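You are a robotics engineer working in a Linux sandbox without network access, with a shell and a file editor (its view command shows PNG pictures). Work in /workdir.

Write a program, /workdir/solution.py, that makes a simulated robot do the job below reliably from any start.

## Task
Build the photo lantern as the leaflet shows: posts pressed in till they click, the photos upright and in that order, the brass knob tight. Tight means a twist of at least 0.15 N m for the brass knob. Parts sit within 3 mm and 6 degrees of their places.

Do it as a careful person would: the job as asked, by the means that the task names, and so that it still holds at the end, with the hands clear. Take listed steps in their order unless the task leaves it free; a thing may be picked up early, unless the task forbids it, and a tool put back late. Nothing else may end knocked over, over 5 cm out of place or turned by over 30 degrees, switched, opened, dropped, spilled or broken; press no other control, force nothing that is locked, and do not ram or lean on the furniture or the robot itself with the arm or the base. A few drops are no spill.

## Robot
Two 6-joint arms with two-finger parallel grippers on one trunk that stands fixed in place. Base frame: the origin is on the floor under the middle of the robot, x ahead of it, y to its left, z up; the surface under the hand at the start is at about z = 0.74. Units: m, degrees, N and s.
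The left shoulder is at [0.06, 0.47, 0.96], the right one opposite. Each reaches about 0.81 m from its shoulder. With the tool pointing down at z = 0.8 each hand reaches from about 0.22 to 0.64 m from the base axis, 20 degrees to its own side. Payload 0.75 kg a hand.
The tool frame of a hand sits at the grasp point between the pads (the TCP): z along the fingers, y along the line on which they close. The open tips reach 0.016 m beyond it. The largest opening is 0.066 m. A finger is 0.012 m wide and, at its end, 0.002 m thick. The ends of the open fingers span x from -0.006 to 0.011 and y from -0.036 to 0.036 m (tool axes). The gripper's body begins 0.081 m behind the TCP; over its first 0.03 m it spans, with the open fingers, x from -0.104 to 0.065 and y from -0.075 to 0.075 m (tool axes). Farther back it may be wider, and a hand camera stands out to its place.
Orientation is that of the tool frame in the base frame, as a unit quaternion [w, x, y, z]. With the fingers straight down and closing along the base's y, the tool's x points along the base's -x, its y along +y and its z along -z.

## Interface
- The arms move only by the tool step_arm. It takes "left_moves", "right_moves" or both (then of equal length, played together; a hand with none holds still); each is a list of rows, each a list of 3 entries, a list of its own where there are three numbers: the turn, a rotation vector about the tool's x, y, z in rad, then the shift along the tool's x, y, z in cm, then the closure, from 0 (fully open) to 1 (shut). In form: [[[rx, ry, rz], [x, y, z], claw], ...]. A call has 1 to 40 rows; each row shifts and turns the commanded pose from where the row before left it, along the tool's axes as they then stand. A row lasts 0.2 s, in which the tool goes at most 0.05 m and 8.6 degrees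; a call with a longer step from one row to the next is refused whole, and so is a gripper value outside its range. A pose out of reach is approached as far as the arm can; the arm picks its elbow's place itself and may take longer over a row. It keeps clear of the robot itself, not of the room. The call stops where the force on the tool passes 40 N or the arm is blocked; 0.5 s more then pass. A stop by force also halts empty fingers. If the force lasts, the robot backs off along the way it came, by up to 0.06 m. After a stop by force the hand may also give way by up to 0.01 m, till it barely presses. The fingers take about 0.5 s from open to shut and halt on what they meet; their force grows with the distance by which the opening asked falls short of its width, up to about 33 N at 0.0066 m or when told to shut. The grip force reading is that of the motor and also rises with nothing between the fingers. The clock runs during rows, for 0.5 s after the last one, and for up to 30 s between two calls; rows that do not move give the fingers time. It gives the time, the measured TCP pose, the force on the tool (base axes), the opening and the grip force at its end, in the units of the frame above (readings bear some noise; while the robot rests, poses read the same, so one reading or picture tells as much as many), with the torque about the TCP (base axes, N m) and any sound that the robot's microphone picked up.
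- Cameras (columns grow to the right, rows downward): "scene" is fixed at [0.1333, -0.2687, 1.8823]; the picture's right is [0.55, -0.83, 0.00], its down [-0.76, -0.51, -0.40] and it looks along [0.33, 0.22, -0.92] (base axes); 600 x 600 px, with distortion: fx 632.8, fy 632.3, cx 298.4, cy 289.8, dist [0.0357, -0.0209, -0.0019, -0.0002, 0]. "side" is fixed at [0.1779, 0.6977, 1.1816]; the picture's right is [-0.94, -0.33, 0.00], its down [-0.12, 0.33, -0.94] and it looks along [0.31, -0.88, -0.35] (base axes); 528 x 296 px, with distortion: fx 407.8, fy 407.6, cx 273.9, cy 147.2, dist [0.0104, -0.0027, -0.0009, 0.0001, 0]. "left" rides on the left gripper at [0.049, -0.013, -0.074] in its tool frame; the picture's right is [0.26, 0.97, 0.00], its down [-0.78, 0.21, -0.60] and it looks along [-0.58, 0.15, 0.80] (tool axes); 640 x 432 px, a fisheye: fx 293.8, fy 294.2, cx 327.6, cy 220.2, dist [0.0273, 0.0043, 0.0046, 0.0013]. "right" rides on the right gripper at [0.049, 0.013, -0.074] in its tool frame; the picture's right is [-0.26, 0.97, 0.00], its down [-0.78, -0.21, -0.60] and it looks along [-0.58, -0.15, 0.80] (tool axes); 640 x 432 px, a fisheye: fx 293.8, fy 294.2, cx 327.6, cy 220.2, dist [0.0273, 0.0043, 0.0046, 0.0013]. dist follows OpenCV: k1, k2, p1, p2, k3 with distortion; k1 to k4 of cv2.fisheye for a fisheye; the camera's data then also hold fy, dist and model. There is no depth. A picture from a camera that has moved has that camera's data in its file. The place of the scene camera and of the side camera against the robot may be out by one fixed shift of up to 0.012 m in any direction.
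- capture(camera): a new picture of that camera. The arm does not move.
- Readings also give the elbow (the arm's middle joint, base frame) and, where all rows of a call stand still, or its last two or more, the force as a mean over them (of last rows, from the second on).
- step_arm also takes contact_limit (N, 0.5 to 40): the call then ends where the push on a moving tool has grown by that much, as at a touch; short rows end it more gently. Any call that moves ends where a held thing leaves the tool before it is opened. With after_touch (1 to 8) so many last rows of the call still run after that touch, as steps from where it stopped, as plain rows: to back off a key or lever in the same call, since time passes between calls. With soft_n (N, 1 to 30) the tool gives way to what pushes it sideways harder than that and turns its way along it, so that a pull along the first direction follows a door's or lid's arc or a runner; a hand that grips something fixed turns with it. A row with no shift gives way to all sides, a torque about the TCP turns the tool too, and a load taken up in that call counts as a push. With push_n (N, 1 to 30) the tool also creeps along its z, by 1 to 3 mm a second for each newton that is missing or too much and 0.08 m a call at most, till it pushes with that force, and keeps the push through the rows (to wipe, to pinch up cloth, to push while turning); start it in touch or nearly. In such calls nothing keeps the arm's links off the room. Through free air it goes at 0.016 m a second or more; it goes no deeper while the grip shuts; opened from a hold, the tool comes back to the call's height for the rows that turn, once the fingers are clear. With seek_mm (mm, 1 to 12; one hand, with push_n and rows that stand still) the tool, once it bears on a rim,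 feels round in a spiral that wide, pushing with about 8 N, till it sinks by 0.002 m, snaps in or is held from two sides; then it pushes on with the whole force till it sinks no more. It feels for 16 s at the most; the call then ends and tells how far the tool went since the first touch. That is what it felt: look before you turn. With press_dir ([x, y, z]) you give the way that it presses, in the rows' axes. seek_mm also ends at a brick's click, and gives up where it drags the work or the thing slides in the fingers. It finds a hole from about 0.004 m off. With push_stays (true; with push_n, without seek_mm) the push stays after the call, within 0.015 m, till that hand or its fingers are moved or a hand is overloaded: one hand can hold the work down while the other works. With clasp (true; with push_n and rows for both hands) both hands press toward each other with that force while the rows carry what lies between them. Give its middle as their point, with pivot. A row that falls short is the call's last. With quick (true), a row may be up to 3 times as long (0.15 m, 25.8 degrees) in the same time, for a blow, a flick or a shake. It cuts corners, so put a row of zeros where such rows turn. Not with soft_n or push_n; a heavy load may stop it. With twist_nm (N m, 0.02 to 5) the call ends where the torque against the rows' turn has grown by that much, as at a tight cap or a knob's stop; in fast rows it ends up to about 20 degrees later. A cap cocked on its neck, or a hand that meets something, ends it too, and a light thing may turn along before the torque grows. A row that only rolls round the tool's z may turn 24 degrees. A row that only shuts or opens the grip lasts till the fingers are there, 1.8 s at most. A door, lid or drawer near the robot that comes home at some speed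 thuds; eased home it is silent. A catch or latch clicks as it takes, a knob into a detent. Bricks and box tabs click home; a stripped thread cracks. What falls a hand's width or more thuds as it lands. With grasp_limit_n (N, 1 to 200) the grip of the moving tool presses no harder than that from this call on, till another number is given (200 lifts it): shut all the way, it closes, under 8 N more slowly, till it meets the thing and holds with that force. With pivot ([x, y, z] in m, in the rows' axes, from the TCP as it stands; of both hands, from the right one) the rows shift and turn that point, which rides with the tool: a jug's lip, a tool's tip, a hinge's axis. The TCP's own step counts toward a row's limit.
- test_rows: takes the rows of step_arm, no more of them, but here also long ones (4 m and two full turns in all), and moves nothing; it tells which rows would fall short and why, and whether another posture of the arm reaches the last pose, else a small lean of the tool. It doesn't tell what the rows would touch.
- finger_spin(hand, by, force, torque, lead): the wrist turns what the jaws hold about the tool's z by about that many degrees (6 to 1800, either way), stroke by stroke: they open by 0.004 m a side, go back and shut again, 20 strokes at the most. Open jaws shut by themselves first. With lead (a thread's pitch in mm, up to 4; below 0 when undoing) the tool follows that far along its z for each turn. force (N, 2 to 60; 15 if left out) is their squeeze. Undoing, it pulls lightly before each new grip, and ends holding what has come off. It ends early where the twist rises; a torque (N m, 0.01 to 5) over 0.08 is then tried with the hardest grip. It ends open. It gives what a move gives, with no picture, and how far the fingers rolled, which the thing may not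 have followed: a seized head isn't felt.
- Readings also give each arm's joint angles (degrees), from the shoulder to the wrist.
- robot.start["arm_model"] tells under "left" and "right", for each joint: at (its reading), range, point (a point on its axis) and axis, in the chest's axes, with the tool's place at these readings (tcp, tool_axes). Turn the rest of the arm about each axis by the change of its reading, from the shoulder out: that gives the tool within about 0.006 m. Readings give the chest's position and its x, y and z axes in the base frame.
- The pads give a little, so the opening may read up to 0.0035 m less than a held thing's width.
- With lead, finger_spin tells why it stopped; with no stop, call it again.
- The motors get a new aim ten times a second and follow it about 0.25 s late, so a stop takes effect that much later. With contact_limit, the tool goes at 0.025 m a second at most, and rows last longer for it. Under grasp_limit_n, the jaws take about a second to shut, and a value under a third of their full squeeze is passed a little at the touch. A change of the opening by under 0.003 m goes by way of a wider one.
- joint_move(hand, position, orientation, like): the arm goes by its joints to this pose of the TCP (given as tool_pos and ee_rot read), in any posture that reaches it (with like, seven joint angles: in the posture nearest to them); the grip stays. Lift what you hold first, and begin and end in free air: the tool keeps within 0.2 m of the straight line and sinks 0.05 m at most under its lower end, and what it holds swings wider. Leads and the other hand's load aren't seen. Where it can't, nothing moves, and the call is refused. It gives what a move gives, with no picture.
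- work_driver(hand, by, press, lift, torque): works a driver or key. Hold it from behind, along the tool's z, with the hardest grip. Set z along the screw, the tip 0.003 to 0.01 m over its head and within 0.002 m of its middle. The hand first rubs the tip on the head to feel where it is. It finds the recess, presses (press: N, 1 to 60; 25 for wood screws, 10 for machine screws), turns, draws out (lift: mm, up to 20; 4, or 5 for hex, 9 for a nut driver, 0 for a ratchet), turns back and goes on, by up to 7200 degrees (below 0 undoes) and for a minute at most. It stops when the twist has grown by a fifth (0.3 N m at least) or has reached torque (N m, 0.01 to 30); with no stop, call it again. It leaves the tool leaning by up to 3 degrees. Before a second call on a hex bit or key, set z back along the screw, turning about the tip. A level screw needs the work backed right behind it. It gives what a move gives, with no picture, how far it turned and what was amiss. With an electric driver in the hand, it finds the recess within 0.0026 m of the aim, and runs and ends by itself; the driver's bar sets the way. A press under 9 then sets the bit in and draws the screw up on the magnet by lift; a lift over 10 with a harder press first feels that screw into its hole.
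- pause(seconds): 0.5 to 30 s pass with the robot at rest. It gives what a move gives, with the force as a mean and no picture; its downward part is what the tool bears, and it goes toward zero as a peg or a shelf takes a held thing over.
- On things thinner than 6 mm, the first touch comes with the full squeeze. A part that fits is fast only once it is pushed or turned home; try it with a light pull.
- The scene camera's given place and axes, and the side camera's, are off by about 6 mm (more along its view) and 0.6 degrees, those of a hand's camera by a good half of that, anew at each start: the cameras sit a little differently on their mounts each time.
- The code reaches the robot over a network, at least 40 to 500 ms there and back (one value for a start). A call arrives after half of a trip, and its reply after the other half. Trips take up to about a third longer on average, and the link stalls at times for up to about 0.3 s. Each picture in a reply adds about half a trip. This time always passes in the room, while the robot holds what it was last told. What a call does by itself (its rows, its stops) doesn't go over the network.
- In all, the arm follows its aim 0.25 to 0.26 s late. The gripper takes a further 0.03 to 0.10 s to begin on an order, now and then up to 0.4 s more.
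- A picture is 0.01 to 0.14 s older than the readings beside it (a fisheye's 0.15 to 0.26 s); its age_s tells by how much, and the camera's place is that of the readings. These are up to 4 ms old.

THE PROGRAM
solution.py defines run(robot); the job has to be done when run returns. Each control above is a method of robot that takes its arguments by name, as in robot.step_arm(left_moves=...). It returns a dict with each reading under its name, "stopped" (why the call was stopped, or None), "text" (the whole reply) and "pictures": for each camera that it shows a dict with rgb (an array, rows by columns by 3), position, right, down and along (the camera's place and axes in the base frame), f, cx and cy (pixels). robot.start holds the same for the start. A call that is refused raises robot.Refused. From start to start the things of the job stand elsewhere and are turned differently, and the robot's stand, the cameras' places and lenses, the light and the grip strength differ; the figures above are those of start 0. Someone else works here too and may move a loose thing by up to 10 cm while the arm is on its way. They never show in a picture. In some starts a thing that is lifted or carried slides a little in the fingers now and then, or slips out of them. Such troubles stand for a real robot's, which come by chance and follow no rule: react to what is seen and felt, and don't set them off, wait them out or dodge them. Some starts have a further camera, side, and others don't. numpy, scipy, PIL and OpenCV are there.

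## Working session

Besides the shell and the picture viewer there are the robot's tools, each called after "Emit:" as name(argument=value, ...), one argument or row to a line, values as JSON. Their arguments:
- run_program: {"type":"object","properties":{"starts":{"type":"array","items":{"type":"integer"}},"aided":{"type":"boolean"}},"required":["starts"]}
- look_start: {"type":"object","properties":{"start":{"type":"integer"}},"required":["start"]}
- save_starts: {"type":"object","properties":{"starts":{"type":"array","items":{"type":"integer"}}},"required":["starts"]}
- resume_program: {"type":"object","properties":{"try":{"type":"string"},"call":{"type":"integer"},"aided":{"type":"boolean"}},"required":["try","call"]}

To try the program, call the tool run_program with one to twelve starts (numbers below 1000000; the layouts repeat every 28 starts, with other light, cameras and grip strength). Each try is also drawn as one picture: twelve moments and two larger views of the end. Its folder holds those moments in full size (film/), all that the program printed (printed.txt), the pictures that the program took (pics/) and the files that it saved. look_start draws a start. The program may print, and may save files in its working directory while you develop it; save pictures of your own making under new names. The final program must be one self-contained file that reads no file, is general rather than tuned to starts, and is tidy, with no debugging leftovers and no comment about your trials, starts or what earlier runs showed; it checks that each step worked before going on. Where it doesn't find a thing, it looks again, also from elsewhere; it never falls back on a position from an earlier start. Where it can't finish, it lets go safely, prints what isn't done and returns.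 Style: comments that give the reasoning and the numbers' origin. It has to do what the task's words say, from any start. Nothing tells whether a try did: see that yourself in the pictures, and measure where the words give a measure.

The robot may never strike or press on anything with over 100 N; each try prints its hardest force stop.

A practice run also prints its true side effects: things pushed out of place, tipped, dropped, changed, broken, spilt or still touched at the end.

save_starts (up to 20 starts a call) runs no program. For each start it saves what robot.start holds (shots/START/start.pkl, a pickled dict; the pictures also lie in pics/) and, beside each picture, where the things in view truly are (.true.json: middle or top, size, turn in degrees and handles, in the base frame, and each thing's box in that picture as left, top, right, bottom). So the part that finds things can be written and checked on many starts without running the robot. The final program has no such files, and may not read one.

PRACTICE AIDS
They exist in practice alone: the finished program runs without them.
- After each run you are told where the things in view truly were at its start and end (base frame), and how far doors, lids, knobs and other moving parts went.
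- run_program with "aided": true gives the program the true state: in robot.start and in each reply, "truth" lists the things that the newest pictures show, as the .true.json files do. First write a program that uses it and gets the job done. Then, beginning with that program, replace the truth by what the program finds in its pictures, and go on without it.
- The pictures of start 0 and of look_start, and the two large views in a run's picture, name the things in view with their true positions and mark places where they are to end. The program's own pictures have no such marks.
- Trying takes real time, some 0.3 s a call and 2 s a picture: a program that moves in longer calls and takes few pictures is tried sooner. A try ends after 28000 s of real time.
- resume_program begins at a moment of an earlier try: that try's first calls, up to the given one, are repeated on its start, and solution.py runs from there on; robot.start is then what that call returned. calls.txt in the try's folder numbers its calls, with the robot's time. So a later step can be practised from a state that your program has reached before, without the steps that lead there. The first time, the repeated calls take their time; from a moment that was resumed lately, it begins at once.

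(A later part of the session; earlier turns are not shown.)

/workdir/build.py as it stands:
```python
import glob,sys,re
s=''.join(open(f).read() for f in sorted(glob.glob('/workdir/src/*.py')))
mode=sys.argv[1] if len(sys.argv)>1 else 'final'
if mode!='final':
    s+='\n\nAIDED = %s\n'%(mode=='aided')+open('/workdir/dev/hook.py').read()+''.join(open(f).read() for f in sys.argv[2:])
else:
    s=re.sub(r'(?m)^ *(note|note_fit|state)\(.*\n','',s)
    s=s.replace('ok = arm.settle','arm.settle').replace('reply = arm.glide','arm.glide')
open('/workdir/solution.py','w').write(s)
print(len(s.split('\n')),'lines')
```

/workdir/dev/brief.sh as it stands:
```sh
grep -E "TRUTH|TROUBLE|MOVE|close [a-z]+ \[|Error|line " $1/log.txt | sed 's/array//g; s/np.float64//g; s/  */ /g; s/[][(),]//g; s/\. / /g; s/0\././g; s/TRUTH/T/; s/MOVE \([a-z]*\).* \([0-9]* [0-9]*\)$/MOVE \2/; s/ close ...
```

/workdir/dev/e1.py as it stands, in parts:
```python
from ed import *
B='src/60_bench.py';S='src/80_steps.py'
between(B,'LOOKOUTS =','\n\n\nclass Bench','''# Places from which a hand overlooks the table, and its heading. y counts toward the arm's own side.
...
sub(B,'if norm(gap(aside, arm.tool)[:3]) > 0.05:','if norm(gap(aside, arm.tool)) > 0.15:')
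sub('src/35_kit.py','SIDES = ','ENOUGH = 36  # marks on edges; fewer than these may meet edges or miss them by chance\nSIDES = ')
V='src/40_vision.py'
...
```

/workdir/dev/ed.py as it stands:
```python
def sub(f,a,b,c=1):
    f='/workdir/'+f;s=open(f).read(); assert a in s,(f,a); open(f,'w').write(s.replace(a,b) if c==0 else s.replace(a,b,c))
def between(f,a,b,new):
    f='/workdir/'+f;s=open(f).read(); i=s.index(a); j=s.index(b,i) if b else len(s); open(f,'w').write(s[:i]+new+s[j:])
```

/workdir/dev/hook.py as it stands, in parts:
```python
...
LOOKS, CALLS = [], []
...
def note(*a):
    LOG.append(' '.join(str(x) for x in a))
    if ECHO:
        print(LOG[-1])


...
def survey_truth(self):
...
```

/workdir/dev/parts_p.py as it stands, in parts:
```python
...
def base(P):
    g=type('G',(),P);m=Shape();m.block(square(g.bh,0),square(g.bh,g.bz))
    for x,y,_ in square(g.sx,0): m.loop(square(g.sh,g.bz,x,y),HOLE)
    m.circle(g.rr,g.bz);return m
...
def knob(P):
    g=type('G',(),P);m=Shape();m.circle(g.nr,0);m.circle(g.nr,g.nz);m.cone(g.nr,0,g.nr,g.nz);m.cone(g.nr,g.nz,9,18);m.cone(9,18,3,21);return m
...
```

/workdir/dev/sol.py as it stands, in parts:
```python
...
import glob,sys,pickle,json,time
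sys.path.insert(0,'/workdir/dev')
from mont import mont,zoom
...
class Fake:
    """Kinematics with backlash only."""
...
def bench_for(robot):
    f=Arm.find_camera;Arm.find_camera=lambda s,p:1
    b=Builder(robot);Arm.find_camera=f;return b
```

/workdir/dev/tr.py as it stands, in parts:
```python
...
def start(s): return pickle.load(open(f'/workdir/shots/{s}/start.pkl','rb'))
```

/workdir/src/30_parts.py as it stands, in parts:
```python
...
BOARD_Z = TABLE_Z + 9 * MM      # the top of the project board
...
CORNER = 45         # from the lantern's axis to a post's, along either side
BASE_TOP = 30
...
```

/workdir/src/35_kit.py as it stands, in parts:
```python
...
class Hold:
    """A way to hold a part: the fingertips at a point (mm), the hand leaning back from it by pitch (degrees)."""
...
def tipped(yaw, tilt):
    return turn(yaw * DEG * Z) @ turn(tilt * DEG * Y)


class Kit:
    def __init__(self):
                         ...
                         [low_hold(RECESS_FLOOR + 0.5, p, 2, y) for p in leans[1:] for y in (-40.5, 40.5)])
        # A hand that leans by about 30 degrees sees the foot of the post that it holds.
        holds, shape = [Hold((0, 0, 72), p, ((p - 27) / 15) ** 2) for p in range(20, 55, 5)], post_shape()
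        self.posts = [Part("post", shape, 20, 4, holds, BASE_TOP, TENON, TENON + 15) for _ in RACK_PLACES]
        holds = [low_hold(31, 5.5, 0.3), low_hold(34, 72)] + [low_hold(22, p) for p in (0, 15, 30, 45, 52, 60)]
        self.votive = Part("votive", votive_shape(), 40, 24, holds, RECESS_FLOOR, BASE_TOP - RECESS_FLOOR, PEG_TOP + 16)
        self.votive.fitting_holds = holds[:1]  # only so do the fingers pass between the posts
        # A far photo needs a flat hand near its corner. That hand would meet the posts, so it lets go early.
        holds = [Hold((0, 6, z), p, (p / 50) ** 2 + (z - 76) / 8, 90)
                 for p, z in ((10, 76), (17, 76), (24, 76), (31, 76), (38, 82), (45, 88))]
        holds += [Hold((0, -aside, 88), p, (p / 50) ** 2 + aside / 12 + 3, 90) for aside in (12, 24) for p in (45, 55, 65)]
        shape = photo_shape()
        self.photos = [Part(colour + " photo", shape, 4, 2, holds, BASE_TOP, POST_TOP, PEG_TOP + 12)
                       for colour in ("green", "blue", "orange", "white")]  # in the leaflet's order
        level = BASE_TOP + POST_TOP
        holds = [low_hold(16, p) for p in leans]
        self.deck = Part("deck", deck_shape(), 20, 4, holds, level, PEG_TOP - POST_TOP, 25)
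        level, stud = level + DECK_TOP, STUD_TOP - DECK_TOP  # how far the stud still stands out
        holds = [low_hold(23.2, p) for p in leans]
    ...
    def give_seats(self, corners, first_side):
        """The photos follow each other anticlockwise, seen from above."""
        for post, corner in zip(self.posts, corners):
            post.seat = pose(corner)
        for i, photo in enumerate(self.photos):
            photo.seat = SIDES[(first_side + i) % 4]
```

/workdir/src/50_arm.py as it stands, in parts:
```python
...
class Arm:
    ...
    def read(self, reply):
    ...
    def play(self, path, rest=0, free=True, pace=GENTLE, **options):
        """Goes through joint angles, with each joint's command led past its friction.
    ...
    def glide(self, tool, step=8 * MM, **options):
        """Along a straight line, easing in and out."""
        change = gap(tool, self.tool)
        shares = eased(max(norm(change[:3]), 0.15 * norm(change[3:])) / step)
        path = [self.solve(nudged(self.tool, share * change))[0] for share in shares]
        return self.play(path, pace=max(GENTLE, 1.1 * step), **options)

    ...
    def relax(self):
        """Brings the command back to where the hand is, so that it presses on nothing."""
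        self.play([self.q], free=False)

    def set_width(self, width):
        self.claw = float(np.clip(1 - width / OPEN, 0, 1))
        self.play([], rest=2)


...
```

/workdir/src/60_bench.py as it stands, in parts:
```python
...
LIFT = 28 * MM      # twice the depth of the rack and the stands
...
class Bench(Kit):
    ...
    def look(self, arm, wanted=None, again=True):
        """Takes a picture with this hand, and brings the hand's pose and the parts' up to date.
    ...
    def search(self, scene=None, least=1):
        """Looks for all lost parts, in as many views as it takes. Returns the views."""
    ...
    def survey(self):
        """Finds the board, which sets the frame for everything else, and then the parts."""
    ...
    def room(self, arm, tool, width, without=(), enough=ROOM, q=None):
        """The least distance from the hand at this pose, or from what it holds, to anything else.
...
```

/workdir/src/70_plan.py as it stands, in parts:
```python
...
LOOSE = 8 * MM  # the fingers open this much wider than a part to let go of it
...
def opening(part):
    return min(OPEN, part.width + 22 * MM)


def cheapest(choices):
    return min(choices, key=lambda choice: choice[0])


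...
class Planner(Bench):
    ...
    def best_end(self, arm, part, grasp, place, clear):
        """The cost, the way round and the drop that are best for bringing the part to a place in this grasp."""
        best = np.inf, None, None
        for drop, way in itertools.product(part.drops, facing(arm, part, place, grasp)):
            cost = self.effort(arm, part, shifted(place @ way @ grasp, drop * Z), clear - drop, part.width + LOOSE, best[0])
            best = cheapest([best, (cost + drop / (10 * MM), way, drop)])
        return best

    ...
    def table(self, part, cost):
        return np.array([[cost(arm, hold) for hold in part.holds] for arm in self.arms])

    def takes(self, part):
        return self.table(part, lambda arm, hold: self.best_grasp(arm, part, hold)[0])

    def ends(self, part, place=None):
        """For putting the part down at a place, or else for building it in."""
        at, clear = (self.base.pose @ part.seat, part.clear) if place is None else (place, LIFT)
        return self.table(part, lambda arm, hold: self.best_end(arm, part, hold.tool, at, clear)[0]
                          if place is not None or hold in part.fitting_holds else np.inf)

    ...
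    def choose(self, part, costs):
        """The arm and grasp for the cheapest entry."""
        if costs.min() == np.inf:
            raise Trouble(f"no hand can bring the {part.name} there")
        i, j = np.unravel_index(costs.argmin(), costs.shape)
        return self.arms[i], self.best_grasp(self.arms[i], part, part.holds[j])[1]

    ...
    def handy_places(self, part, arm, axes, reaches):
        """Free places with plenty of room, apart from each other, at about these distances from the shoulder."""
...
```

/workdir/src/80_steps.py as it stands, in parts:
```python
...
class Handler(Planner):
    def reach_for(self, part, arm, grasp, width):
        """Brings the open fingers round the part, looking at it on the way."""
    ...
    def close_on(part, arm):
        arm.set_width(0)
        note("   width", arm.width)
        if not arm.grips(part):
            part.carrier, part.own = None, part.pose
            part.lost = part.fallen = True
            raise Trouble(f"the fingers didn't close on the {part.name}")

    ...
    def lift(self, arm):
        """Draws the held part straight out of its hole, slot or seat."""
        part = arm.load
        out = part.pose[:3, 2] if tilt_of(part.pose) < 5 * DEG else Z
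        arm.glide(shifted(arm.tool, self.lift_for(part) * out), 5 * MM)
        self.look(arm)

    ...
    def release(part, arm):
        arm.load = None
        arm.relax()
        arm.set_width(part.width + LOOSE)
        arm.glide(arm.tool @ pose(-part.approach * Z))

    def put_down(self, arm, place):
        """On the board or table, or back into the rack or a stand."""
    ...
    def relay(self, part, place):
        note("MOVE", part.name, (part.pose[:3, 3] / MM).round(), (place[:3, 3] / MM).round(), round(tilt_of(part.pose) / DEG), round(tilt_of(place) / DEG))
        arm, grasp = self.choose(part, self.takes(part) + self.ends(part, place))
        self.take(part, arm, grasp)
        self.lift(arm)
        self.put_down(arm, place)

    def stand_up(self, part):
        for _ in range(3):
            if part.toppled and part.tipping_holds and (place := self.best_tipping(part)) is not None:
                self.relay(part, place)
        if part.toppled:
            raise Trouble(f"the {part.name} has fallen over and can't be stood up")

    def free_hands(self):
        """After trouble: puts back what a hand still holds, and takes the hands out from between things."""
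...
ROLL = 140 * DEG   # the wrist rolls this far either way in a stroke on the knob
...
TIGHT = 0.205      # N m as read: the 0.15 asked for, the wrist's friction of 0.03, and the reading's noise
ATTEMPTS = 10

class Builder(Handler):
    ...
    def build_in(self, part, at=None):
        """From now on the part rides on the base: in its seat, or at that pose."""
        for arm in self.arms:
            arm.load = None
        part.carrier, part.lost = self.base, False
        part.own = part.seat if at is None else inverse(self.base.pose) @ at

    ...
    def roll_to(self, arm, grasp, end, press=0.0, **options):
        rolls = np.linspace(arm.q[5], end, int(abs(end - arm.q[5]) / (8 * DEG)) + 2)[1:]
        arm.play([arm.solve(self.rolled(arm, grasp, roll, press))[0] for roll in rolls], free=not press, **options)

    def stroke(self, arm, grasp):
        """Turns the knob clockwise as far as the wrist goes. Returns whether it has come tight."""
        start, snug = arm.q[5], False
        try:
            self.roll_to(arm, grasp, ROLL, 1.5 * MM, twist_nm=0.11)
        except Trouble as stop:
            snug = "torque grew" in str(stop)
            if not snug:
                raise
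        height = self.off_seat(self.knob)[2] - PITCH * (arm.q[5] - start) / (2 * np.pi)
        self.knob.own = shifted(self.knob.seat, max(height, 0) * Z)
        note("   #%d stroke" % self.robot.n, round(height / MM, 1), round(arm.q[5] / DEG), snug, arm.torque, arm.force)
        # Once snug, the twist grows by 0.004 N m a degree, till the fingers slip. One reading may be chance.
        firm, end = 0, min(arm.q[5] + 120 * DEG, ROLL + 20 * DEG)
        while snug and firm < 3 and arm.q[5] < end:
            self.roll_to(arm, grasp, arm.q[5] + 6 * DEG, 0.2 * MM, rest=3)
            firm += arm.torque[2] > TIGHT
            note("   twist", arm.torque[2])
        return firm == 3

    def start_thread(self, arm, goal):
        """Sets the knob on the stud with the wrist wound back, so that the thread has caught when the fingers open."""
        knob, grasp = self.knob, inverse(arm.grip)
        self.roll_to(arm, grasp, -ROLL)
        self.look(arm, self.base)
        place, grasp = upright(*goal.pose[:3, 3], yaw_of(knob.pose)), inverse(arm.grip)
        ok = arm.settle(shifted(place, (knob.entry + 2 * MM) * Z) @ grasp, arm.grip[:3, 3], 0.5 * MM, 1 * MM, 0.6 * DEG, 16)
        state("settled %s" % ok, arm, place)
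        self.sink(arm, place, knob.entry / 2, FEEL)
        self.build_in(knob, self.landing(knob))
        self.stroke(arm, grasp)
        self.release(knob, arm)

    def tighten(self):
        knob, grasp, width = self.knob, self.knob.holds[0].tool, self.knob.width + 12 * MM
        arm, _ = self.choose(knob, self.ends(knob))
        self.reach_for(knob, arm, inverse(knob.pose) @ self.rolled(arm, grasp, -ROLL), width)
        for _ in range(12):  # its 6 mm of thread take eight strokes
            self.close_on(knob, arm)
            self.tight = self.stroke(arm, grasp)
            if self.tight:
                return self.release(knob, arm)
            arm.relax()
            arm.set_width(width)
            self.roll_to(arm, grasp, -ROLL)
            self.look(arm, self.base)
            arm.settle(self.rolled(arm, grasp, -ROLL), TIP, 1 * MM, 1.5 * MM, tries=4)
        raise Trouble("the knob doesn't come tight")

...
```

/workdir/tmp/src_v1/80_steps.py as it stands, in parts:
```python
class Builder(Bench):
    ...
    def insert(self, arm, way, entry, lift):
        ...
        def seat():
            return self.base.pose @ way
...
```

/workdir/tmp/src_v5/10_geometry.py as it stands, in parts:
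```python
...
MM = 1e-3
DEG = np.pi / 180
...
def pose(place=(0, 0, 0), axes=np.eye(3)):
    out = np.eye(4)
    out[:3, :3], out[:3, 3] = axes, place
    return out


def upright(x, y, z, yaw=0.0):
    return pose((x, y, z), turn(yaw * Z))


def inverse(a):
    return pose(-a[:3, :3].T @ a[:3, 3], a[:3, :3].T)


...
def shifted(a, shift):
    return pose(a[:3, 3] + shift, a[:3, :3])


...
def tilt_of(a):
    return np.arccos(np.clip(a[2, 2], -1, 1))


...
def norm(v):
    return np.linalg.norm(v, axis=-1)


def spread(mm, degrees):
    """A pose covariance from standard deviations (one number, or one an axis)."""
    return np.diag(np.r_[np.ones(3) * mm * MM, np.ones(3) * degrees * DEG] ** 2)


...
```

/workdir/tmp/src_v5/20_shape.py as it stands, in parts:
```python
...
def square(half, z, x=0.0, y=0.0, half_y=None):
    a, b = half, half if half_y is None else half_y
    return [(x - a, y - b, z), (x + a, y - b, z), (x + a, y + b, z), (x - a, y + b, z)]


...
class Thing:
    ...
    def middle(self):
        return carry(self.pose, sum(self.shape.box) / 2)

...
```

```bash
cd /workdir/dev && export OMP_NUM_THREADS=1 && cat > /tmp/e.py <<'E'
import sys; sys.path.insert(0,'/workdir/dev')
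from ed import *
between('src/80_steps.py','        # Once snug, the twist grows','    def start_thread','''        # Once snug, the twist grows by 0.004 N m a degree. The hand turns on till it is ample, or till the
        # fingers have long been slipping. One reading may be chance.
        twists, end = np.zeros(0), min(arm.q[5] + 150 * DEG, ROLL + 20 * DEG)
        while snug and sum(twists > AMPLE) < 3 and arm.q[5] < end:
            self.roll_to(arm, grasp, arm.q[5] + 7.5 * DEG, 0.2 * MM, rest=3)
            twists = np.r_[twists, arm.torque[2]]
            note("   twist", arm.torque[2])
        return sum(twists > TIGHT) >= 3

''')
sub('src/80_steps.py','ATTEMPTS = 10','AMPLE = 0.25       # N m as read; a weak grip slips at about this\nATTEMPTS = 10')
sub('src/80_steps.py','''            if self.tight:
                return self.release(knob, arm)
            arm.relax()
            arm.set_width(width)
''','''            if tight:
                arm.set_width(knob.width + LOOSE)  # before the arm relaxes, which would twist it back
                return self.release(knob, arm)
            arm.relax()
            arm.set_width(width)
''')
sub('src/80_steps.py','self.tight = self.stroke','tight = self.stroke')
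sub('src/35_kit.py','''        holds = [Hold((0, 6, z), p, (p / 50) ** 2 + (z - 76) / 8, 90)
                 for p, z in ((10, 76), (17, 76), (24, 76), (31, 76), (38, 82), (45, 88))]''','''        holds = [Hold((0, 6, z), p, (p / 50) ** 2 + (z - 64) / 8, 90)
                 for p, z in ((10, 64), (17, 66), (24, 70), (10, 76), (17, 76), (24, 76), (31, 76), (38, 82), (45, 88))]''')
sub('src/35_kit.py','aside / 12 + 3, 90)','aside / 12 + 4.5, 90)')
E
python3 /tmp/e.py; cat > /tmp/a.py <<'E'
import sys; sys.argv=sys.argv[:1]; sys.path.insert(0,'.')
exec(open('dry.py').read())
r=Fake(19);b=bench_for(r);survey_truth(b)
b.base.pose=upright(.32,-.024,BOARD_Z,0);b.give_seats(np.array(square(CORNER, BASE_TOP)) * MM,0)
for p in b.parts[1:9]: b.build_in(p)
for p in b.strewn[:4]: p.pose=pose((1,1,1))
p=b.photos[3];a=b.left
for y in (6,14,20):
  print('y',y)
  for lean in (3,10,17,24,31,38,45):
    out=[]
    for z in (56,60,64,68,72,76,82):
        t=b.base.pose@p.seat@Hold((0,y,z),lean,0,90).tool
        out.append(round(1000*b.room(a,t,.012,(p,),.015)))
    print(lean,out)
E
python3 /tmp/a.py; grep -h "TAKE.*photo" ../runs/026*/log.txt | awk '{print $2,$5}' | sort | uniq -c | tr '\n' ' '
```

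```text
y 6
3 [10, 10, 11, 12, 12, 14, 15]
10 [9, 11, 14, 15, 15, 15, 15]
17 [3, 7, 10, 13, 14, 15, 15]
24 [2, 3, 5, 9, 10, 11, 14]
31 [-3, -1, 2, 3, 5, 7, 11]
38 [-4, -2, -3, 0, 2, 2, 7]
45 [-9, -9, -6, -4, -2, 1, 2]
y 14
3 [3, 4, 4, 6, 6, 8, 8]
10 [8, 9, 9, 10, 10, 11, 11]
17 [7, 11, 11, 14, 15, 15, 15]
24 [3, 5, 6, 10, 13, 15, 15]
31 [2, 3, 3, 4, 8, 10, 13]
38 [-2, -4, -2, 2, 3, 6, 10]
45 [-5, -4, -2, -3, -2, 1, 5]
y 20
3 [0, 0, 0, 0, 1, 2, 4]
10 [3, 3, 4, 4, 5, 5, 7]
17 [8, 9, 9, 9, 9, 9, 9]
24 [5, 7, 10, 11, 10, 11, 10]
31 [2, 3, 3, 6, 8, 11, 11]
38 [0, 2, 3, 3, 3, 6, 10]
45 [-4, -2, -2, -2, 0, 3, 5]
      6 blue 10)       2 blue 17)       3 green 10)       1 green 17)       2 green 24)       2 green 31)      16 orange 10)       1 orange 17)       1 white 17)       3 white 24)       2 white 31)       1 white 38) 
```

```bash
cd /workdir/dev && export OMP_NUM_THREADS=1 && cat > /tmp/e.py <<'E'
import sys; sys.path.insert(0,'/workdir/dev')
from ed import *
between('src/35_kit.py','        holds = [Hold((0, 6, z)','        holds += [Hold((0, -aside','''        holds = [Hold((0, y, z), p, (p / 50) ** 2 + (z - 60) / 16, 90)
                 for p, y, z in ((10, 6, 60), (17, 10, 62), (24, 14, 67), (31, 12, 74), (38, 6, 82), (45, 6, 88))]
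''')
sub('src/35_kit.py','aside / 12 + 4.5, 90)','aside / 12 + 3.5, 90)')
E
python3 /tmp/e.py; cat > ../tmp/exp.py <<'E'


def _run(robot):
    self = Builder(robot)
    self.survey()
    seed = int(abs(robot.start['left_tool_pos'][1]) * 1e4)
    def tru(part):
        t = [t for t in robot.truth if part.name in t['name'].split()[-1]]
        t = min(t, key=lambda t: norm(np.array(t['centre']) - part.middle)) if t else None
        note('TRUTH', part.name, t and (t['centre'], t.get('tilt')), part.middle.round(3) * 1000, round(tilt_of(part.pose) / DEG), part.lost)
    def recover(part):
        for attempt in range(5):
            try:
                self.free_hands()
                if robot.t > 1150: return
                if any(p.lost for p in self.parts): self.search()
                tru(part)
                if part.lost: return
                self.stand_up(part)
                tru(part)
                return True
            except Trouble as e:
                note('TROUBLE', robot.n, e); tru(part)
    if seed % 2:
        part = self.cowl
        try:
            part.pose = part.pose @ pose(2 * part.waist * Z, tipped(0, 180)); part.drops = (.02,); keep = part.tipping_holds
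            costs = self.table(part, lambda a, h: 0)
            part.pose = part.pose @ pose(2 * part.waist * Z, tipped(0, 180))
            part.upright_holds, keep = [Hold((2, 0, 5.5), 53, 0), Hold((-2, 0, 5), -40, 0)], part.upright_holds
            t = self.takes(part); arm = self.arms[t.min(1).argmin()]
            c, at = cheapest([((t + self.ends(part, at)).min(), at) for yaw in range(0, 360, 45) for at in self.handy_places(part, arm, tipped(yaw, 110), (.33, .5))])
            note('SETUP', c)
            try: self.relay(part, at)
            finally: part.upright_holds = keep; part.drops = 0., .012
        except Trouble as e:
            note('TROUBLE in set-up', e)
        recover(part); part.lost = False
    part = self.knob
    for cycle in range(40):
        if robot.t > 1000: break
        limit = (200, 6, 6)[(cycle + seed // 2) % 3]
        try:
            costs = self.takes(part) - np.array([tilt_of(h.tool) * 3 for h in part.holds])
            arm, grasp = self.choose(part, costs)
            self.reach_for(part, arm, grasp, opening(part)); arm.play([], rest=1, grasp_limit_n=limit)
            arm.set_width(0); arm.play([], rest=6); self.close_on(part, arm)
            arm.load, arm.grip, part.cov, part.source = part, inverse(arm.tool) @ part.pose, spread(1, 1.5), part.pose
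            note('TAKE knob', limit, round(180 - tilt_of(grasp) / DEG), CALLS[-1][3][arm.side + '_grasp_force'])
            self.lift(arm)
            home = arm.tool
            for k in range(2):
                for d in ((.0, 0, .03), (-.03, 0, .05), (0, 0, 0)):
                    arm.glide(shifted(home, np.array(d)), .015)
                self.look(arm)
            places = [(self.best_end(arm, part, inverse(arm.grip), at, LIFT)[0], at) for at in self.handy_places(part, arm, np.eye(3), (.38, .45))]
            self.put_down(arm, cheapest(places)[1])
            arm.play([], rest=1, grasp_limit_n=200)
        except Trouble as e:
            note('TROUBLE', robot.n, e)
            for a in self.arms: a.play([], rest=1, grasp_limit_n=200)
            if not recover(part): break
E
cd ..; python3 build.py dev tmp/exp.py
```

```text
2569 lines
```

Emit:
run_program(
  starts=[20,21,23,25,46,15,11,12],
  aided=true,
)

```text
start 20: the program ran to its end; ended at 1156 s after 579 calls; force stops 0; side effects: none; picture: runs/028_start20/film.png
truly, at the start (base frame, m): weighted lantern base middle [0.383, -0.056, 0.764], turned -64.0 degrees; flameless votive middle [0.539, -0.386, 0.782], turned -40.0 degrees; spring photo middle [0.492, 0.065, 0.799], turned -90.0 degrees; summer photo middle [0.607, 0.19, 0.799], turned -90.0 degrees; autumn photo middle [0.492, 0.19, 0.799], turned -90.0 degrees; winter photo middle [0.607, 0.065, 0.799], turned -90.0 degrees; roof deck middle [0.403, 0.163, 0.78], turned -19.0 degrees; pitched roof middle [0.361, -0.226, 0.766], turned -92.0 degrees; roof cowl middle [0.464, -0.281, 0.755], turned -7.0 degrees; grooved post middle [0.605, -0.21, 0.812], turned -90.0 degrees; grooved post middle [0.605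, -0.27, 0.812], turned -90.0 degrees; grooved post middle [0.605, -0.33, 0.812], turned -90.0 degrees; grooved post middle [0.605, -0.39, 0.812], turned -90.0 degrees; brass knob middle [0.304, -0.34, 0.759], turned 155.0 degrees; yellow baby t-shirt middle [0.553, -0.978, 0.765], its own corners (two of the hem, then the upper outer ends) [[0.509, -0.957, 0.746], [0.541, -0.961, 0.747], [0.491, -0.948, 0.748], [0.584, -1.032, 0.746]], the middle of its top edge [0.561, -0.909, 0.747], 28% lying open; linen basket middle [0.545, -0.97, 0.757], turned -90.0 degrees
truly, at the end (base frame, m): weighted lantern base middle [0.383, -0.056, 0.764], turned -64.0 degrees; flameless votive middle [0.539, -0.386, 0.782], turned -40.0 degrees; spring photo middle [0.491, 0.065, 0.799], turned -90.0 degrees; summer photo middle [0.606, 0.19, 0.799], turned -90.0 degrees; autumn photo middle [0.491, 0.19, 0.799], turned -90.0 degrees; winter photo middle [0.606, 0.065, 0.799], turned -90.0 degrees; roof deck middle [0.403, 0.163, 0.78], turned -19.0 degrees; pitched roof middle [0.361, -0.226, 0.766], turned -92.0 degrees; roof cowl middle [0.401, -0.511, 0.746], turned 28.0 degrees; grooved post middle [0.605, -0.21, 0.812], turned -90.0 degrees; grooved post middle [0.605, -0.27, 0.812], turned -90.0 degrees; grooved post middle [0.605, -0.33, 0.812], turned -90.0 degrees; grooved post middle [0.605, -0.39, 0.812], turned -90.0 degrees; brass knob middle [0.598, -0.514, 0.75], turned 176.0 degrees; lantern leaflet middle [0.778, -0.167, 0.873], turned -91.0 degrees; linen basket middle [0.545, -0.97, 0.757], turned -90.0 degrees
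real 1952 cpu 202 MB 374

start 21: the program ran to its end; ended at 1051 s after 703 calls; force stops 0; side effects: none; picture: runs/028_start21/film.png
truly, at the start (base frame, m): weighted lantern base middle [0.54, -0.016, 0.764], turned -173.0 degrees; flameless votive middle [0.362, -0.168, 0.782], turned -105.0 degrees; spring photo middle [0.487, 0.117, 0.799], turned -91.0 degrees; summer photo middle [0.604, 0.241, 0.799], turned -91.0 degrees; autumn photo middle [0.489, 0.242, 0.799], turned -91.0 degrees; winter photo middle [0.602, 0.116, 0.799], turned -91.0 degrees; roof deck middle [0.377, 0.287, 0.78], turned -50.0 degrees; pitched roof middle [0.34, 0.029, 0.766], turned 31.0 degrees; roof cowl middle [0.33, -0.273, 0.755], turned -151.0 degrees; grooved post middle [0.596, -0.159, 0.812], turned -91.0 degrees; grooved post middle [0.596, -0.219, 0.812], turned -91.0 degrees; grooved post middle [0.595, -0.279, 0.812], turned -91.0 degrees; grooved post middle [0.594, -0.339, 0.812], turned -91.0 degrees; brass knob middle [0.426, -0.1, 0.759], turned -120.0 degrees; lantern project board middle [0.463, -0.033, 0.751], turned -91.0 degrees; lantern leaflet middle [0.769, -0.017, 0.873], turned -86.0 degrees
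truly, at the end (base frame, m): weighted lantern base middle [0.54, -0.016, 0.764], turned -173.0 degrees; flameless votive middle [0.362, -0.168, 0.782], turned -105.0 degrees; spring photo middle [0.485, 0.117, 0.799], turned -91.0 degrees; summer photo middle [0.602, 0.241, 0.799], turned -91.0 degrees; autumn photo middle [0.487, 0.242, 0.799], turned -91.0 degrees; winter photo middle [0.6, 0.116, 0.799], turned -91.0 degrees; roof deck middle [0.377, 0.287, 0.78], turned -50.0 degrees; pitched roof middle [0.34, 0.029, 0.766], turned 31.0 degrees; roof cowl middle [0.33, -0.273, 0.755], turned -151.0 degrees; grooved post middle [0.597, -0.159, 0.812], turned -91.0 degrees; grooved post middle [0.596, -0.219, 0.812], turned -91.0 degrees; grooved post middle [0.595, -0.279, 0.812], turned -91.0 degrees; grooved post middle [0.594, -0.339, 0.812], turned -91.0 degrees; brass knob middle [0.46, -0.357, 0.759], turned 178.0 degrees; lantern project board middle [0.463, -0.032, 0.751], turned -91.0 degrees; lantern leaflet middle [0.769, -0.017, 0.873], turned -86.0 degrees
real 1925 cpu 187 MB 380

start 23: the program ran to its end; ended at 1060 s after 503 calls; force stops 0; side effects: none; picture: runs/028_start23/film.png
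truly, at the start (base frame, m): weighted lantern base middle [0.341, 0.081, 0.764], turned -9.0 degrees; flameless votive middle [0.324, -0.078, 0.782], turned 164.0 degrees; spring photo middle [0.442, 0.165, 0.799], turned -90.0 degrees; summer photo middle [0.557, 0.29, 0.799], turned -90.0 degrees; autumn photo middle [0.442, 0.29, 0.799], turned -90.0 degrees; winter photo middle [0.557, 0.165, 0.799], turned -90.0 degrees; roof deck middle [0.321, 0.243, 0.78], turned 14.0 degrees; pitched roof middle [0.458, -0.312, 0.766], turned 175.0 degrees; roof cowl middle [0.361, -0.311, 0.755], turned 4.0 degrees; grooved post middle [0.555, -0.11, 0.812], turned -90.0 degrees; grooved post middle [0.555, -0.17, 0.812], turned -90.0 degrees; grooved post middle [0.555, -0.23, 0.812], turned -90.0 degrees; grooved post middle [0.555, -0.29, 0.812], turned -90.0 degrees; brass knob middle [0.671, -0.23, 0.75], turned -165.0 degrees; lantern project board middle [0.42, 0.015, 0.751], turned -90.0 degrees; lantern leaflet middle [0.723, 0.029, 0.873], turned -90.0 degrees
truly, at the end (base frame, m): weighted lantern base middle [0.341, 0.081, 0.764], turned -9.0 degrees; flameless votive middle [0.324, -0.078, 0.782], turned 164.0 degrees; spring photo middle [0.44, 0.165, 0.799], turned -90.0 degrees; summer photo middle [0.555, 0.29, 0.799], turned -90.0 degrees; autumn photo middle [0.44, 0.29, 0.799], turned -90.0 degrees; winter photo middle [0.555, 0.165, 0.799], turned -90.0 degrees; roof deck middle [0.321, 0.243, 0.78], turned 14.0 degrees; pitched roof middle [0.458, -0.312, 0.766], turned 175.0 degrees; roof cowl middle [0.294, -0.26, 0.755], turned 35.0 degrees; grooved post middle [0.555, -0.11, 0.812], turned -90.0 degrees; grooved post middle [0.555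, -0.17, 0.812], turned -90.0 degrees; grooved post middle [0.555, -0.23, 0.812], turned -90.0 degrees; grooved post middle [0.555, -0.29, 0.812], turned -90.0 degrees; brass knob middle [0.445, -0.159, 0.759], turned -76.0 degrees; lantern project board middle [0.42, 0.015, 0.751], turned -90.0 degrees; lantern leaflet middle [0.723, 0.029, 0.873], turned -90.0 degrees
real 1699 cpu 150 MB 364

start 25: the program ran to its end; ended at 1011 s after 597 calls; force stops 0; side effects: none; picture: runs/028_start25/film.png
truly, at the start (base frame, m): weighted lantern base middle [0.505, 0.013, 0.764], turned -19.0 degrees; flameless votive middle [0.283, -0.291, 0.782], turned -174.0 degrees; spring photo middle [0.442, 0.165, 0.799], turned -90.0 degrees; summer photo middle [0.557, 0.29, 0.799], turned -90.0 degrees; autumn photo middle [0.442, 0.29, 0.799], turned -90.0 degrees; winter photo middle [0.557, 0.165, 0.799], turned -90.0 degrees; roof deck middle [0.354, 0.345, 0.78], turned -6.0 degrees; pitched roof middle [0.34, -0.198, 0.766], turned -90.0 degrees; roof cowl middle [0.343, 0.077, 0.755], turned -122.0 degrees; grooved post middle [0.555, -0.11, 0.812], turned -90.0 degrees; grooved post middle [0.555, -0.17, 0.812], turned -90.0 degrees; grooved post middle [0.555, -0.23, 0.812], turned -90.0 degrees; grooved post middle [0.555, -0.29, 0.812], turned -90.0 degrees; brass knob middle [0.283, -0.01, 0.759], turned 92.0 degrees; yellow baby t-shirt middle [0.503, -0.878, 0.765], its own corners (two of the hem, then the upper outer ends) [[0.459, -0.857, 0.746], [0.491, -0.861, 0.747], [0.441, -0.848, 0.748], [0.534, -0.932, 0.746]], the middle of its top edge [0.511, -0.809, 0.747], 28% lying open; linen basket middle [0.495, -0.87,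 0.757], turned -90.0 degrees
truly, at the end (base frame, m): weighted lantern base middle [0.505, 0.013, 0.764], turned -19.0 degrees; flameless votive middle [0.283, -0.291, 0.782], turned -174.0 degrees; spring photo middle [0.442, 0.165, 0.799], turned -90.0 degrees; summer photo middle [0.557, 0.29, 0.799], turned -90.0 degrees; autumn photo middle [0.442, 0.29, 0.799], turned -90.0 degrees; winter photo middle [0.557, 0.165, 0.799], turned -90.0 degrees; roof deck middle [0.354, 0.345, 0.78], turned -6.0 degrees; pitched roof middle [0.34, -0.198, 0.766], turned -90.0 degrees; roof cowl middle [0.343, 0.077, 0.755], turned -122.0 degrees; grooved post middle [0.555, -0.11, 0.812], turned -90.0 degrees; grooved post middle [0.555, -0.17, 0.812], turned -90.0 degrees; grooved post middle [0.555, -0.23, 0.812], turned -90.0 degrees; grooved post middle [0.555, -0.29, 0.812], turned -90.0 degrees; brass knob middle [0.521, 0.44, 0.75], turned 120.0 degrees; yellow baby t-shirt middle [0.503, -0.878, 0.765], its own corners (two of the hem, then the upper outer ends) [[0.459, -0.857, 0.746], [0.491, -0.861, 0.747], [0.441, -0.848, 0.748], [0.534, -0.932, 0.746]], the middle of its top edge [0.511, -0.809, 0.747], 28% lying open; linen basket middle [0.495, -0.87, 0.757], turned -90.0 degrees
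real 1500 cpu 129 MB 341

start 46: the program ran to its end; ended at 1019 s after 600 calls; force stops 0; side effects: none; picture: runs/028_start46/film.png
truly, at the start (base frame, m): weighted lantern base middle [0.407, -0.028, 0.764], turned 137.0 degrees; flameless votive middle [0.624, 0.021, 0.782], turned 150.0 degrees; spring photo middle [0.492, 0.115, 0.799], turned -90.0 degrees; summer photo middle [0.607, 0.24, 0.799], turned -90.0 degrees; autumn photo middle [0.492, 0.24, 0.799], turned -90.0 degrees; winter photo middle [0.607, 0.115, 0.799], turned -90.0 degrees; roof deck middle [0.359, 0.133, 0.78], turned 88.0 degrees; pitched roof middle [0.359, -0.293, 0.766], turned 92.0 degrees; roof cowl middle [0.712, -0.364, 0.746], turned -52.0 degrees; grooved post middle [0.605, -0.16, 0.812], turned -90.0 degrees; grooved post middle [0.605, -0.22, 0.812], turned -90.0 degrees; grooved post middle [0.605, -0.28, 0.812], turned -90.0 degrees; grooved post middle [0.605, -0.34, 0.812], turned -90.0 degrees; brass knob middle [0.476, -0.359, 0.759], turned 38.0 degrees; lantern project board middle [0.47, -0.035, 0.751], turned -90.0 degrees
truly, at the end (base frame, m): weighted lantern base middle [0.407, -0.028, 0.764], turned 137.0 degrees; flameless votive middle [0.624, 0.021, 0.782], turned 150.0 degrees; spring photo middle [0.492, 0.115, 0.799], turned -90.0 degrees; summer photo middle [0.607, 0.24, 0.799], turned -90.0 degrees; autumn photo middle [0.492, 0.24, 0.799], turned -90.0 degrees; winter photo middle [0.607, 0.115, 0.799], turned -90.0 degrees; roof deck middle [0.359, 0.133, 0.78], turned 88.0 degrees; pitched roof middle [0.359, -0.293, 0.766], turned 92.0 degrees; roof cowl middle [0.41, -0.49, 0.746], turned -96.0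 degrees; grooved post middle [0.605, -0.16, 0.812], turned -90.0 degrees; grooved post middle [0.605, -0.22, 0.812], turned -90.0 degrees; grooved post middle [0.605, -0.28, 0.812], turned -90.0 degrees; grooved post middle [0.605, -0.34, 0.812], turned -90.0 degrees; brass knob middle [0.545, -0.458, 0.75], turned -12.0 degrees; lantern project board middle [0.47, -0.035, 0.751], turned -90.0 degrees
real 1640 cpu 144 MB 365

start 15: the program ran to its end; ended at 1001 s after 547 calls; force stops 0; side effects: none; picture: runs/028_start15/film.png
truly, at the start (base frame, m): weighted lantern base middle [0.461, -0.047, 0.764], turned 2.0 degrees; flameless votive middle [0.489, 0.261, 0.782], turned -95.0 degrees; spring photo middle [0.442, 0.265, 0.799], turned -90.0 degrees; summer photo middle [0.557, 0.39, 0.799], turned -90.0 degrees; autumn photo middle [0.442, 0.39, 0.799], turned -90.0 degrees; winter photo middle [0.557, 0.265, 0.799], turned -90.0 degrees; roof deck middle [0.336, 0.386, 0.78], turned -135.0 degrees; pitched roof middle [0.343, -0.184, 0.766], turned -170.0 degrees; roof cowl middle [0.277, 0.159, 0.755], turned 88.0 degrees; grooved post middle [0.555, -0.01, 0.812], turned -90.0 degrees; grooved post middle [0.555, -0.07, 0.812], turned -90.0 degrees; grooved post middle [0.555, -0.13, 0.812], turned -90.0 degrees; grooved post middle [0.555, -0.19, 0.812], turned -90.0 degrees; brass knob middle [0.312, 0.06, 0.759], turned -177.0 degrees; yellow baby t-shirt middle [0.504, -0.778, 0.765], its own corners (two of the hem, then the upper outer ends) [[0.459, -0.757, 0.746], [0.491, -0.761, 0.747], [0.442, -0.748, 0.748], [0.534, -0.832, 0.746]], the middle of its top edge [0.511, -0.709, 0.747], 28% lying open; linen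 basket middle [0.495, -0.77, 0.757], turned -90.0 degrees
truly, at the end (base frame, m): weighted lantern base middle [0.461, -0.047, 0.764], turned 2.0 degrees; flameless votive middle [0.489, 0.261, 0.782], turned -95.0 degrees; spring photo middle [0.44, 0.265, 0.799], turned -90.0 degrees; summer photo middle [0.555, 0.39, 0.799], turned -90.0 degrees; autumn photo middle [0.44, 0.39, 0.799], turned -90.0 degrees; winter photo middle [0.555, 0.265, 0.799], turned -90.0 degrees; roof deck middle [0.336, 0.386, 0.78], turned -135.0 degrees; pitched roof middle [0.343, -0.184, 0.766], turned -170.0 degrees; roof cowl middle [0.277, 0.159, 0.755], turned 88.0 degrees; grooved post middle [0.555, -0.01, 0.812], turned -90.0 degrees; grooved post middle [0.555, -0.07, 0.812], turned -90.0 degrees; grooved post middle [0.555, -0.13, 0.812], turned -90.0 degrees; grooved post middle [0.555, -0.19, 0.812], turned -90.0 degrees; brass knob middle [0.423, 0.113, 0.759], turned -167.0 degrees; lantern project board middle [0.42, 0.115, 0.751], turned -90.0 degrees; lantern leaflet middle [0.72, 0.101, 0.873], turned -93.0 degrees
real 1744 cpu 129 MB 333

start 11: the program ran to its end; ended at 1048 s after 508 calls; force stops 0; side effects: none; picture: runs/028_start11/film.png
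truly, at the start (base frame, m): weighted lantern base middle [0.537, 0.004, 0.764], turned -132.0 degrees; flameless votive middle [0.321, -0.106, 0.782], turned 108.0 degrees; spring photo middle [0.492, 0.156, 0.799], turned -91.0 degrees; summer photo middle [0.609, 0.279, 0.799], turned -91.0 degrees; autumn photo middle [0.494, 0.281, 0.799], turned -91.0 degrees; winter photo middle [0.607, 0.154, 0.799], turned -91.0 degrees; roof deck middle [0.362, 0.264, 0.78], turned -169.0 degrees; pitched roof middle [0.347, -0.22, 0.766], turned -23.0 degrees; roof cowl middle [0.333, 0.045, 0.755], turned 48.0 degrees; grooved post middle [0.601, -0.121, 0.812], turned -91.0 degrees; grooved post middle [0.6, -0.181, 0.812], turned -91.0 degrees; grooved post middle [0.599, -0.241, 0.812], turned -91.0 degrees; grooved post middle [0.598, -0.301, 0.812], turned -91.0 degrees; brass knob middle [0.487, -0.343, 0.759], turned 103.0 degrees; lantern project board middle [0.468, 0.006, 0.751], turned -91.0 degrees
truly, at the end (base frame, m): weighted lantern base middle [0.537, 0.004, 0.764], turned -132.0 degrees; flameless votive middle [0.321, -0.106, 0.782], turned 108.0 degrees; spring photo middle [0.492, 0.156, 0.799], turned -91.0 degrees; summer photo middle [0.609, 0.279, 0.799], turned -91.0 degrees; autumn photo middle [0.494, 0.281, 0.799], turned -91.0 degrees; winter photo middle [0.607, 0.154, 0.799], turned -91.0 degrees; roof deck middle [0.362, 0.264, 0.78], turned -169.0 degrees; pitched roof middle [0.347, -0.22, 0.766], turned -23.0 degrees; roof cowl middle [0.396, -0.028, 0.755], turned 53.0 degrees; grooved post middle [0.601, -0.121, 0.812], turned -91.0 degrees; grooved post middle [0.6, -0.181, 0.812], turned -91.0 degrees; grooved post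 middle [0.599, -0.241, 0.812], turned -91.0 degrees; grooved post middle [0.598, -0.301, 0.812], turned -91.0 degrees; brass knob middle [0.465, -0.368, 0.75], turned 107.0 degrees; lantern project board middle [0.468, 0.006, 0.751], turned -91.0 degrees
real 1532 cpu 139 MB 353

start 12: the program ran to its end; ended at 1036 s after 684 calls; force stops 0; side effects: none; picture: runs/028_start12/film.png
truly, at the start (base frame, m): weighted lantern base middle [0.46, 0.065, 0.764], turned -90.0 degrees; flameless votive middle [0.423, -0.166, 0.782], turned -85.0 degrees; spring photo middle [0.442, 0.215, 0.799], turned -90.0 degrees; summer photo middle [0.557, 0.34, 0.799], turned -90.0 degrees; autumn photo middle [0.442, 0.34, 0.799], turned -90.0 degrees; winter photo middle [0.557, 0.215, 0.799], turned -90.0 degrees; roof deck middle [0.363, 0.311, 0.78], turned 97.0 degrees; pitched roof middle [0.318, -0.209, 0.766], turned 180.0 degrees; roof cowl middle [0.348, 0.132, 0.755], turned -152.0 degrees; grooved post middle [0.555, -0.06, 0.812], turned -90.0 degrees; grooved post middle [0.555, -0.12, 0.812], turned -90.0 degrees; grooved post middle [0.555, -0.18, 0.812], turned -90.0 degrees; grooved post middle [0.555, -0.24, 0.812], turned -90.0 degrees; brass knob middle [0.34, -0.064, 0.759], turned -178.0 degrees; lantern project board middle [0.42, 0.065, 0.751], turned -90.0 degrees
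truly, at the end (base frame, m): weighted lantern base middle [0.46, 0.065, 0.764], turned -90.0 degrees; flameless votive middle [0.423, -0.166, 0.782], turned -85.0 degrees; spring photo middle [0.44, 0.215, 0.799], turned -90.0 degrees; summer photo middle [0.556, 0.34, 0.799], turned -90.0 degrees; autumn photo middle [0.44, 0.34, 0.799], turned -90.0 degrees; winter photo middle [0.556, 0.215, 0.799], turned -90.0 degrees; roof deck middle [0.363, 0.311, 0.78], turned 97.0 degrees; pitched roof middle [0.318, -0.209, 0.766], turned 180.0 degrees; roof cowl middle [0.348, 0.132, 0.755], turned -152.0 degrees; grooved post middle [0.555, -0.06, 0.812], turned -90.0 degrees; grooved post middle [0.555, -0.12, 0.812], turned -90.0 degrees; grooved post middle [0.555, -0.18, 0.812], turned -90.0 degrees; grooved post middle [0.555, -0.24, 0.812], turned -90.0 degrees; brass knob middle [0.27, 0.015, 0.759], turned 153.0 degrees; lantern project board middle [0.42, 0.065, 0.751], turned -90.0 degrees; yellow baby t-shirt middle [0.503, -0.828, 0.765], its own corners (two of the hem, then the upper outer ends) [[0.459, -0.807, 0.746], [0.491, -0.811, 0.747], [0.441, -0.798, 0.748], [0.534, -0.882, 0.746]], the middle of its top edge [0.511, -0.759, 0.747], 28% lying open
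real 2026 cpu 166 MB 334
```

```bash
cd /workdir; for r in runs/028*; do echo; echo $r; grep -E "^TAKE knob [0-9]|SLID|left the tool|SETUP" $r/log.txt | sed 's/.*SLID \[\([^]]*\)\].*/S\1/; s/TAKE knob //; s/TROUBLE.*left the tool.*/OUT/; s/  */ /g' | tr '\n' ';'; done
```

```text
runs/028_start11
SETUP 2.4417986544032892;6 0 6.6;6 0 5.6;200 0 32.5;6 0 5.1;6 0 6.6;OUT;200 0 32.9;6 0 8.1;6 0 7.0;OUT;200 0 33.3;6 0 8.4;S0.2 0. 2.8;6 0 7.0;200 0 32.7;6 0 7.8;
runs/028_start12
200 0 32.7;6 0 8.0;6 0 5.2;200 0 33.0;6 0 8.2;6 0 6.8;200 0 33.1;6 0 8.1;6 0 7.5;200 0 32.8;6 0 6.9;6 0 6.8;S 0.3 -0.1 3.2;200 0 32.5;6 0 7.8;6 0 6.8;200 0 32.8;6 0 6.8;
runs/028_start15
200 0 26.4;6 0 6.4;6 0 4.6;200 0 26.2;6 0 3.9;6 0 5.1;200 0 26.0;6 0 6.1;6 0 5.4;200 0 25.3;6 0 3.8;S0.1 0.1 3. ;6 0 7.6;200 0 25.7;6 0 6.0;S 0. -0. 3.1;
runs/028_start20
SETUP 2.528910266995587;6 0 7.8;200 0 28.3;6 0 7.9;OUT;6 0 5.0;200 0 27.5;6 0 7.8;6 0 5.4;200 0 28.4;6 0 6.3;OUT;6 0 7.9;200 0 27.7;OUT;S 3.5 -0.8 -7.8;
runs/028_start21
200 0 26.2;6 0 6.8;6 0 5.0;200 0 25.8;6 0 6.5;6 0 6.5;OUT;200 0 25.5;OUT;6 0 5.8;6 0 5.4;200 0 26.0;6 0 5.7;6 0 4.1;200 0 26.2;6 0 6.0;6 0 7.0;200 0 25.9;OUT;6 0 5.1;6 0 4.6;200 0 26.3;
runs/028_start23
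SETUP 2.5065600763655493;6 48 7.7;200 0 33.0;S3.3 3.1 1.2;OUT;6 0 8.0;6 0 6.9;200 0 33.0;6 0 8.6;6 0 6.4;200 0 32.7;6 0 6.8;6 0 6.7;200 0 33.1;S 2.6 -0. 2.2;OUT;6 0 8.9;
runs/028_start25
6 0 6.2;200 0 33.3;6 0 7.8;6 0 3.7;200 0 32.9;6 0 6.6;6 0 7.5;200 0 33.4;6 0 7.3;6 0 8.1;200 0 32.8;6 0 6.7;6 0 6.5;200 0 32.3;S 0.1 -0.1 3.1;6 0 7.8;
runs/028_start46
SETUP 3.793874612146949;6 0 7.8;200 0 33.1;6 0 8.3;6 0 6.6;200 0 33.2;S-0.2 -0.1 3. ;6 0 7.8;6 0 8.3;200 0 33.0;6 0 6.9;6 0 6.9;200 0 33.3;6 0 7.3;6 0 6.8;200 0 32.8;6 0 5.3;OUT;
```

```bash
cd /workdir; ls; ls runs | tail -20; wc -l src/*; for n in 11 20; do bash dev/brief.sh runs/028_start$n 160 | tail -40; done
```

```text
build.py
dev
pics
runs
shots
solution.py
src
start0
tmp
024_start4
024_start7
025_start18
026_start19
026_start21
026_start26
026_start27
026_start46
026_start50
026_start51
026_start53
027_start26
028_start11
028_start12
028_start15
028_start20
028_start21
028_start23
028_start25
028_start46
    12 src/00_header.py
    89 src/10_geometry.py
   174 src/20_shape.py
   183 src/30_parts.py
   134 src/35_kit.py
   316 src/40_vision.py
   218 src/45_finder.py
   269 src/50_arm.py
   301 src/60_bench.py
   266 src/70_plan.py
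   419 src/80_steps.py
  2381 total
MOVE 0 110;! in set-up cowl isn't where it was;T cowl .396 -.028 .755 0 389 -36 755 0;! 186 stopped in row 12 right hand: held thing left the tool;{100:.38 90:.

MOVE 0 110;! in set-up cowl isn't where it was;T cowl .401 -.511 .746 180 395 -518 746 0;! 143 stopped in row 6 right hand: held thing left the tool;;{0:.51};{0
```

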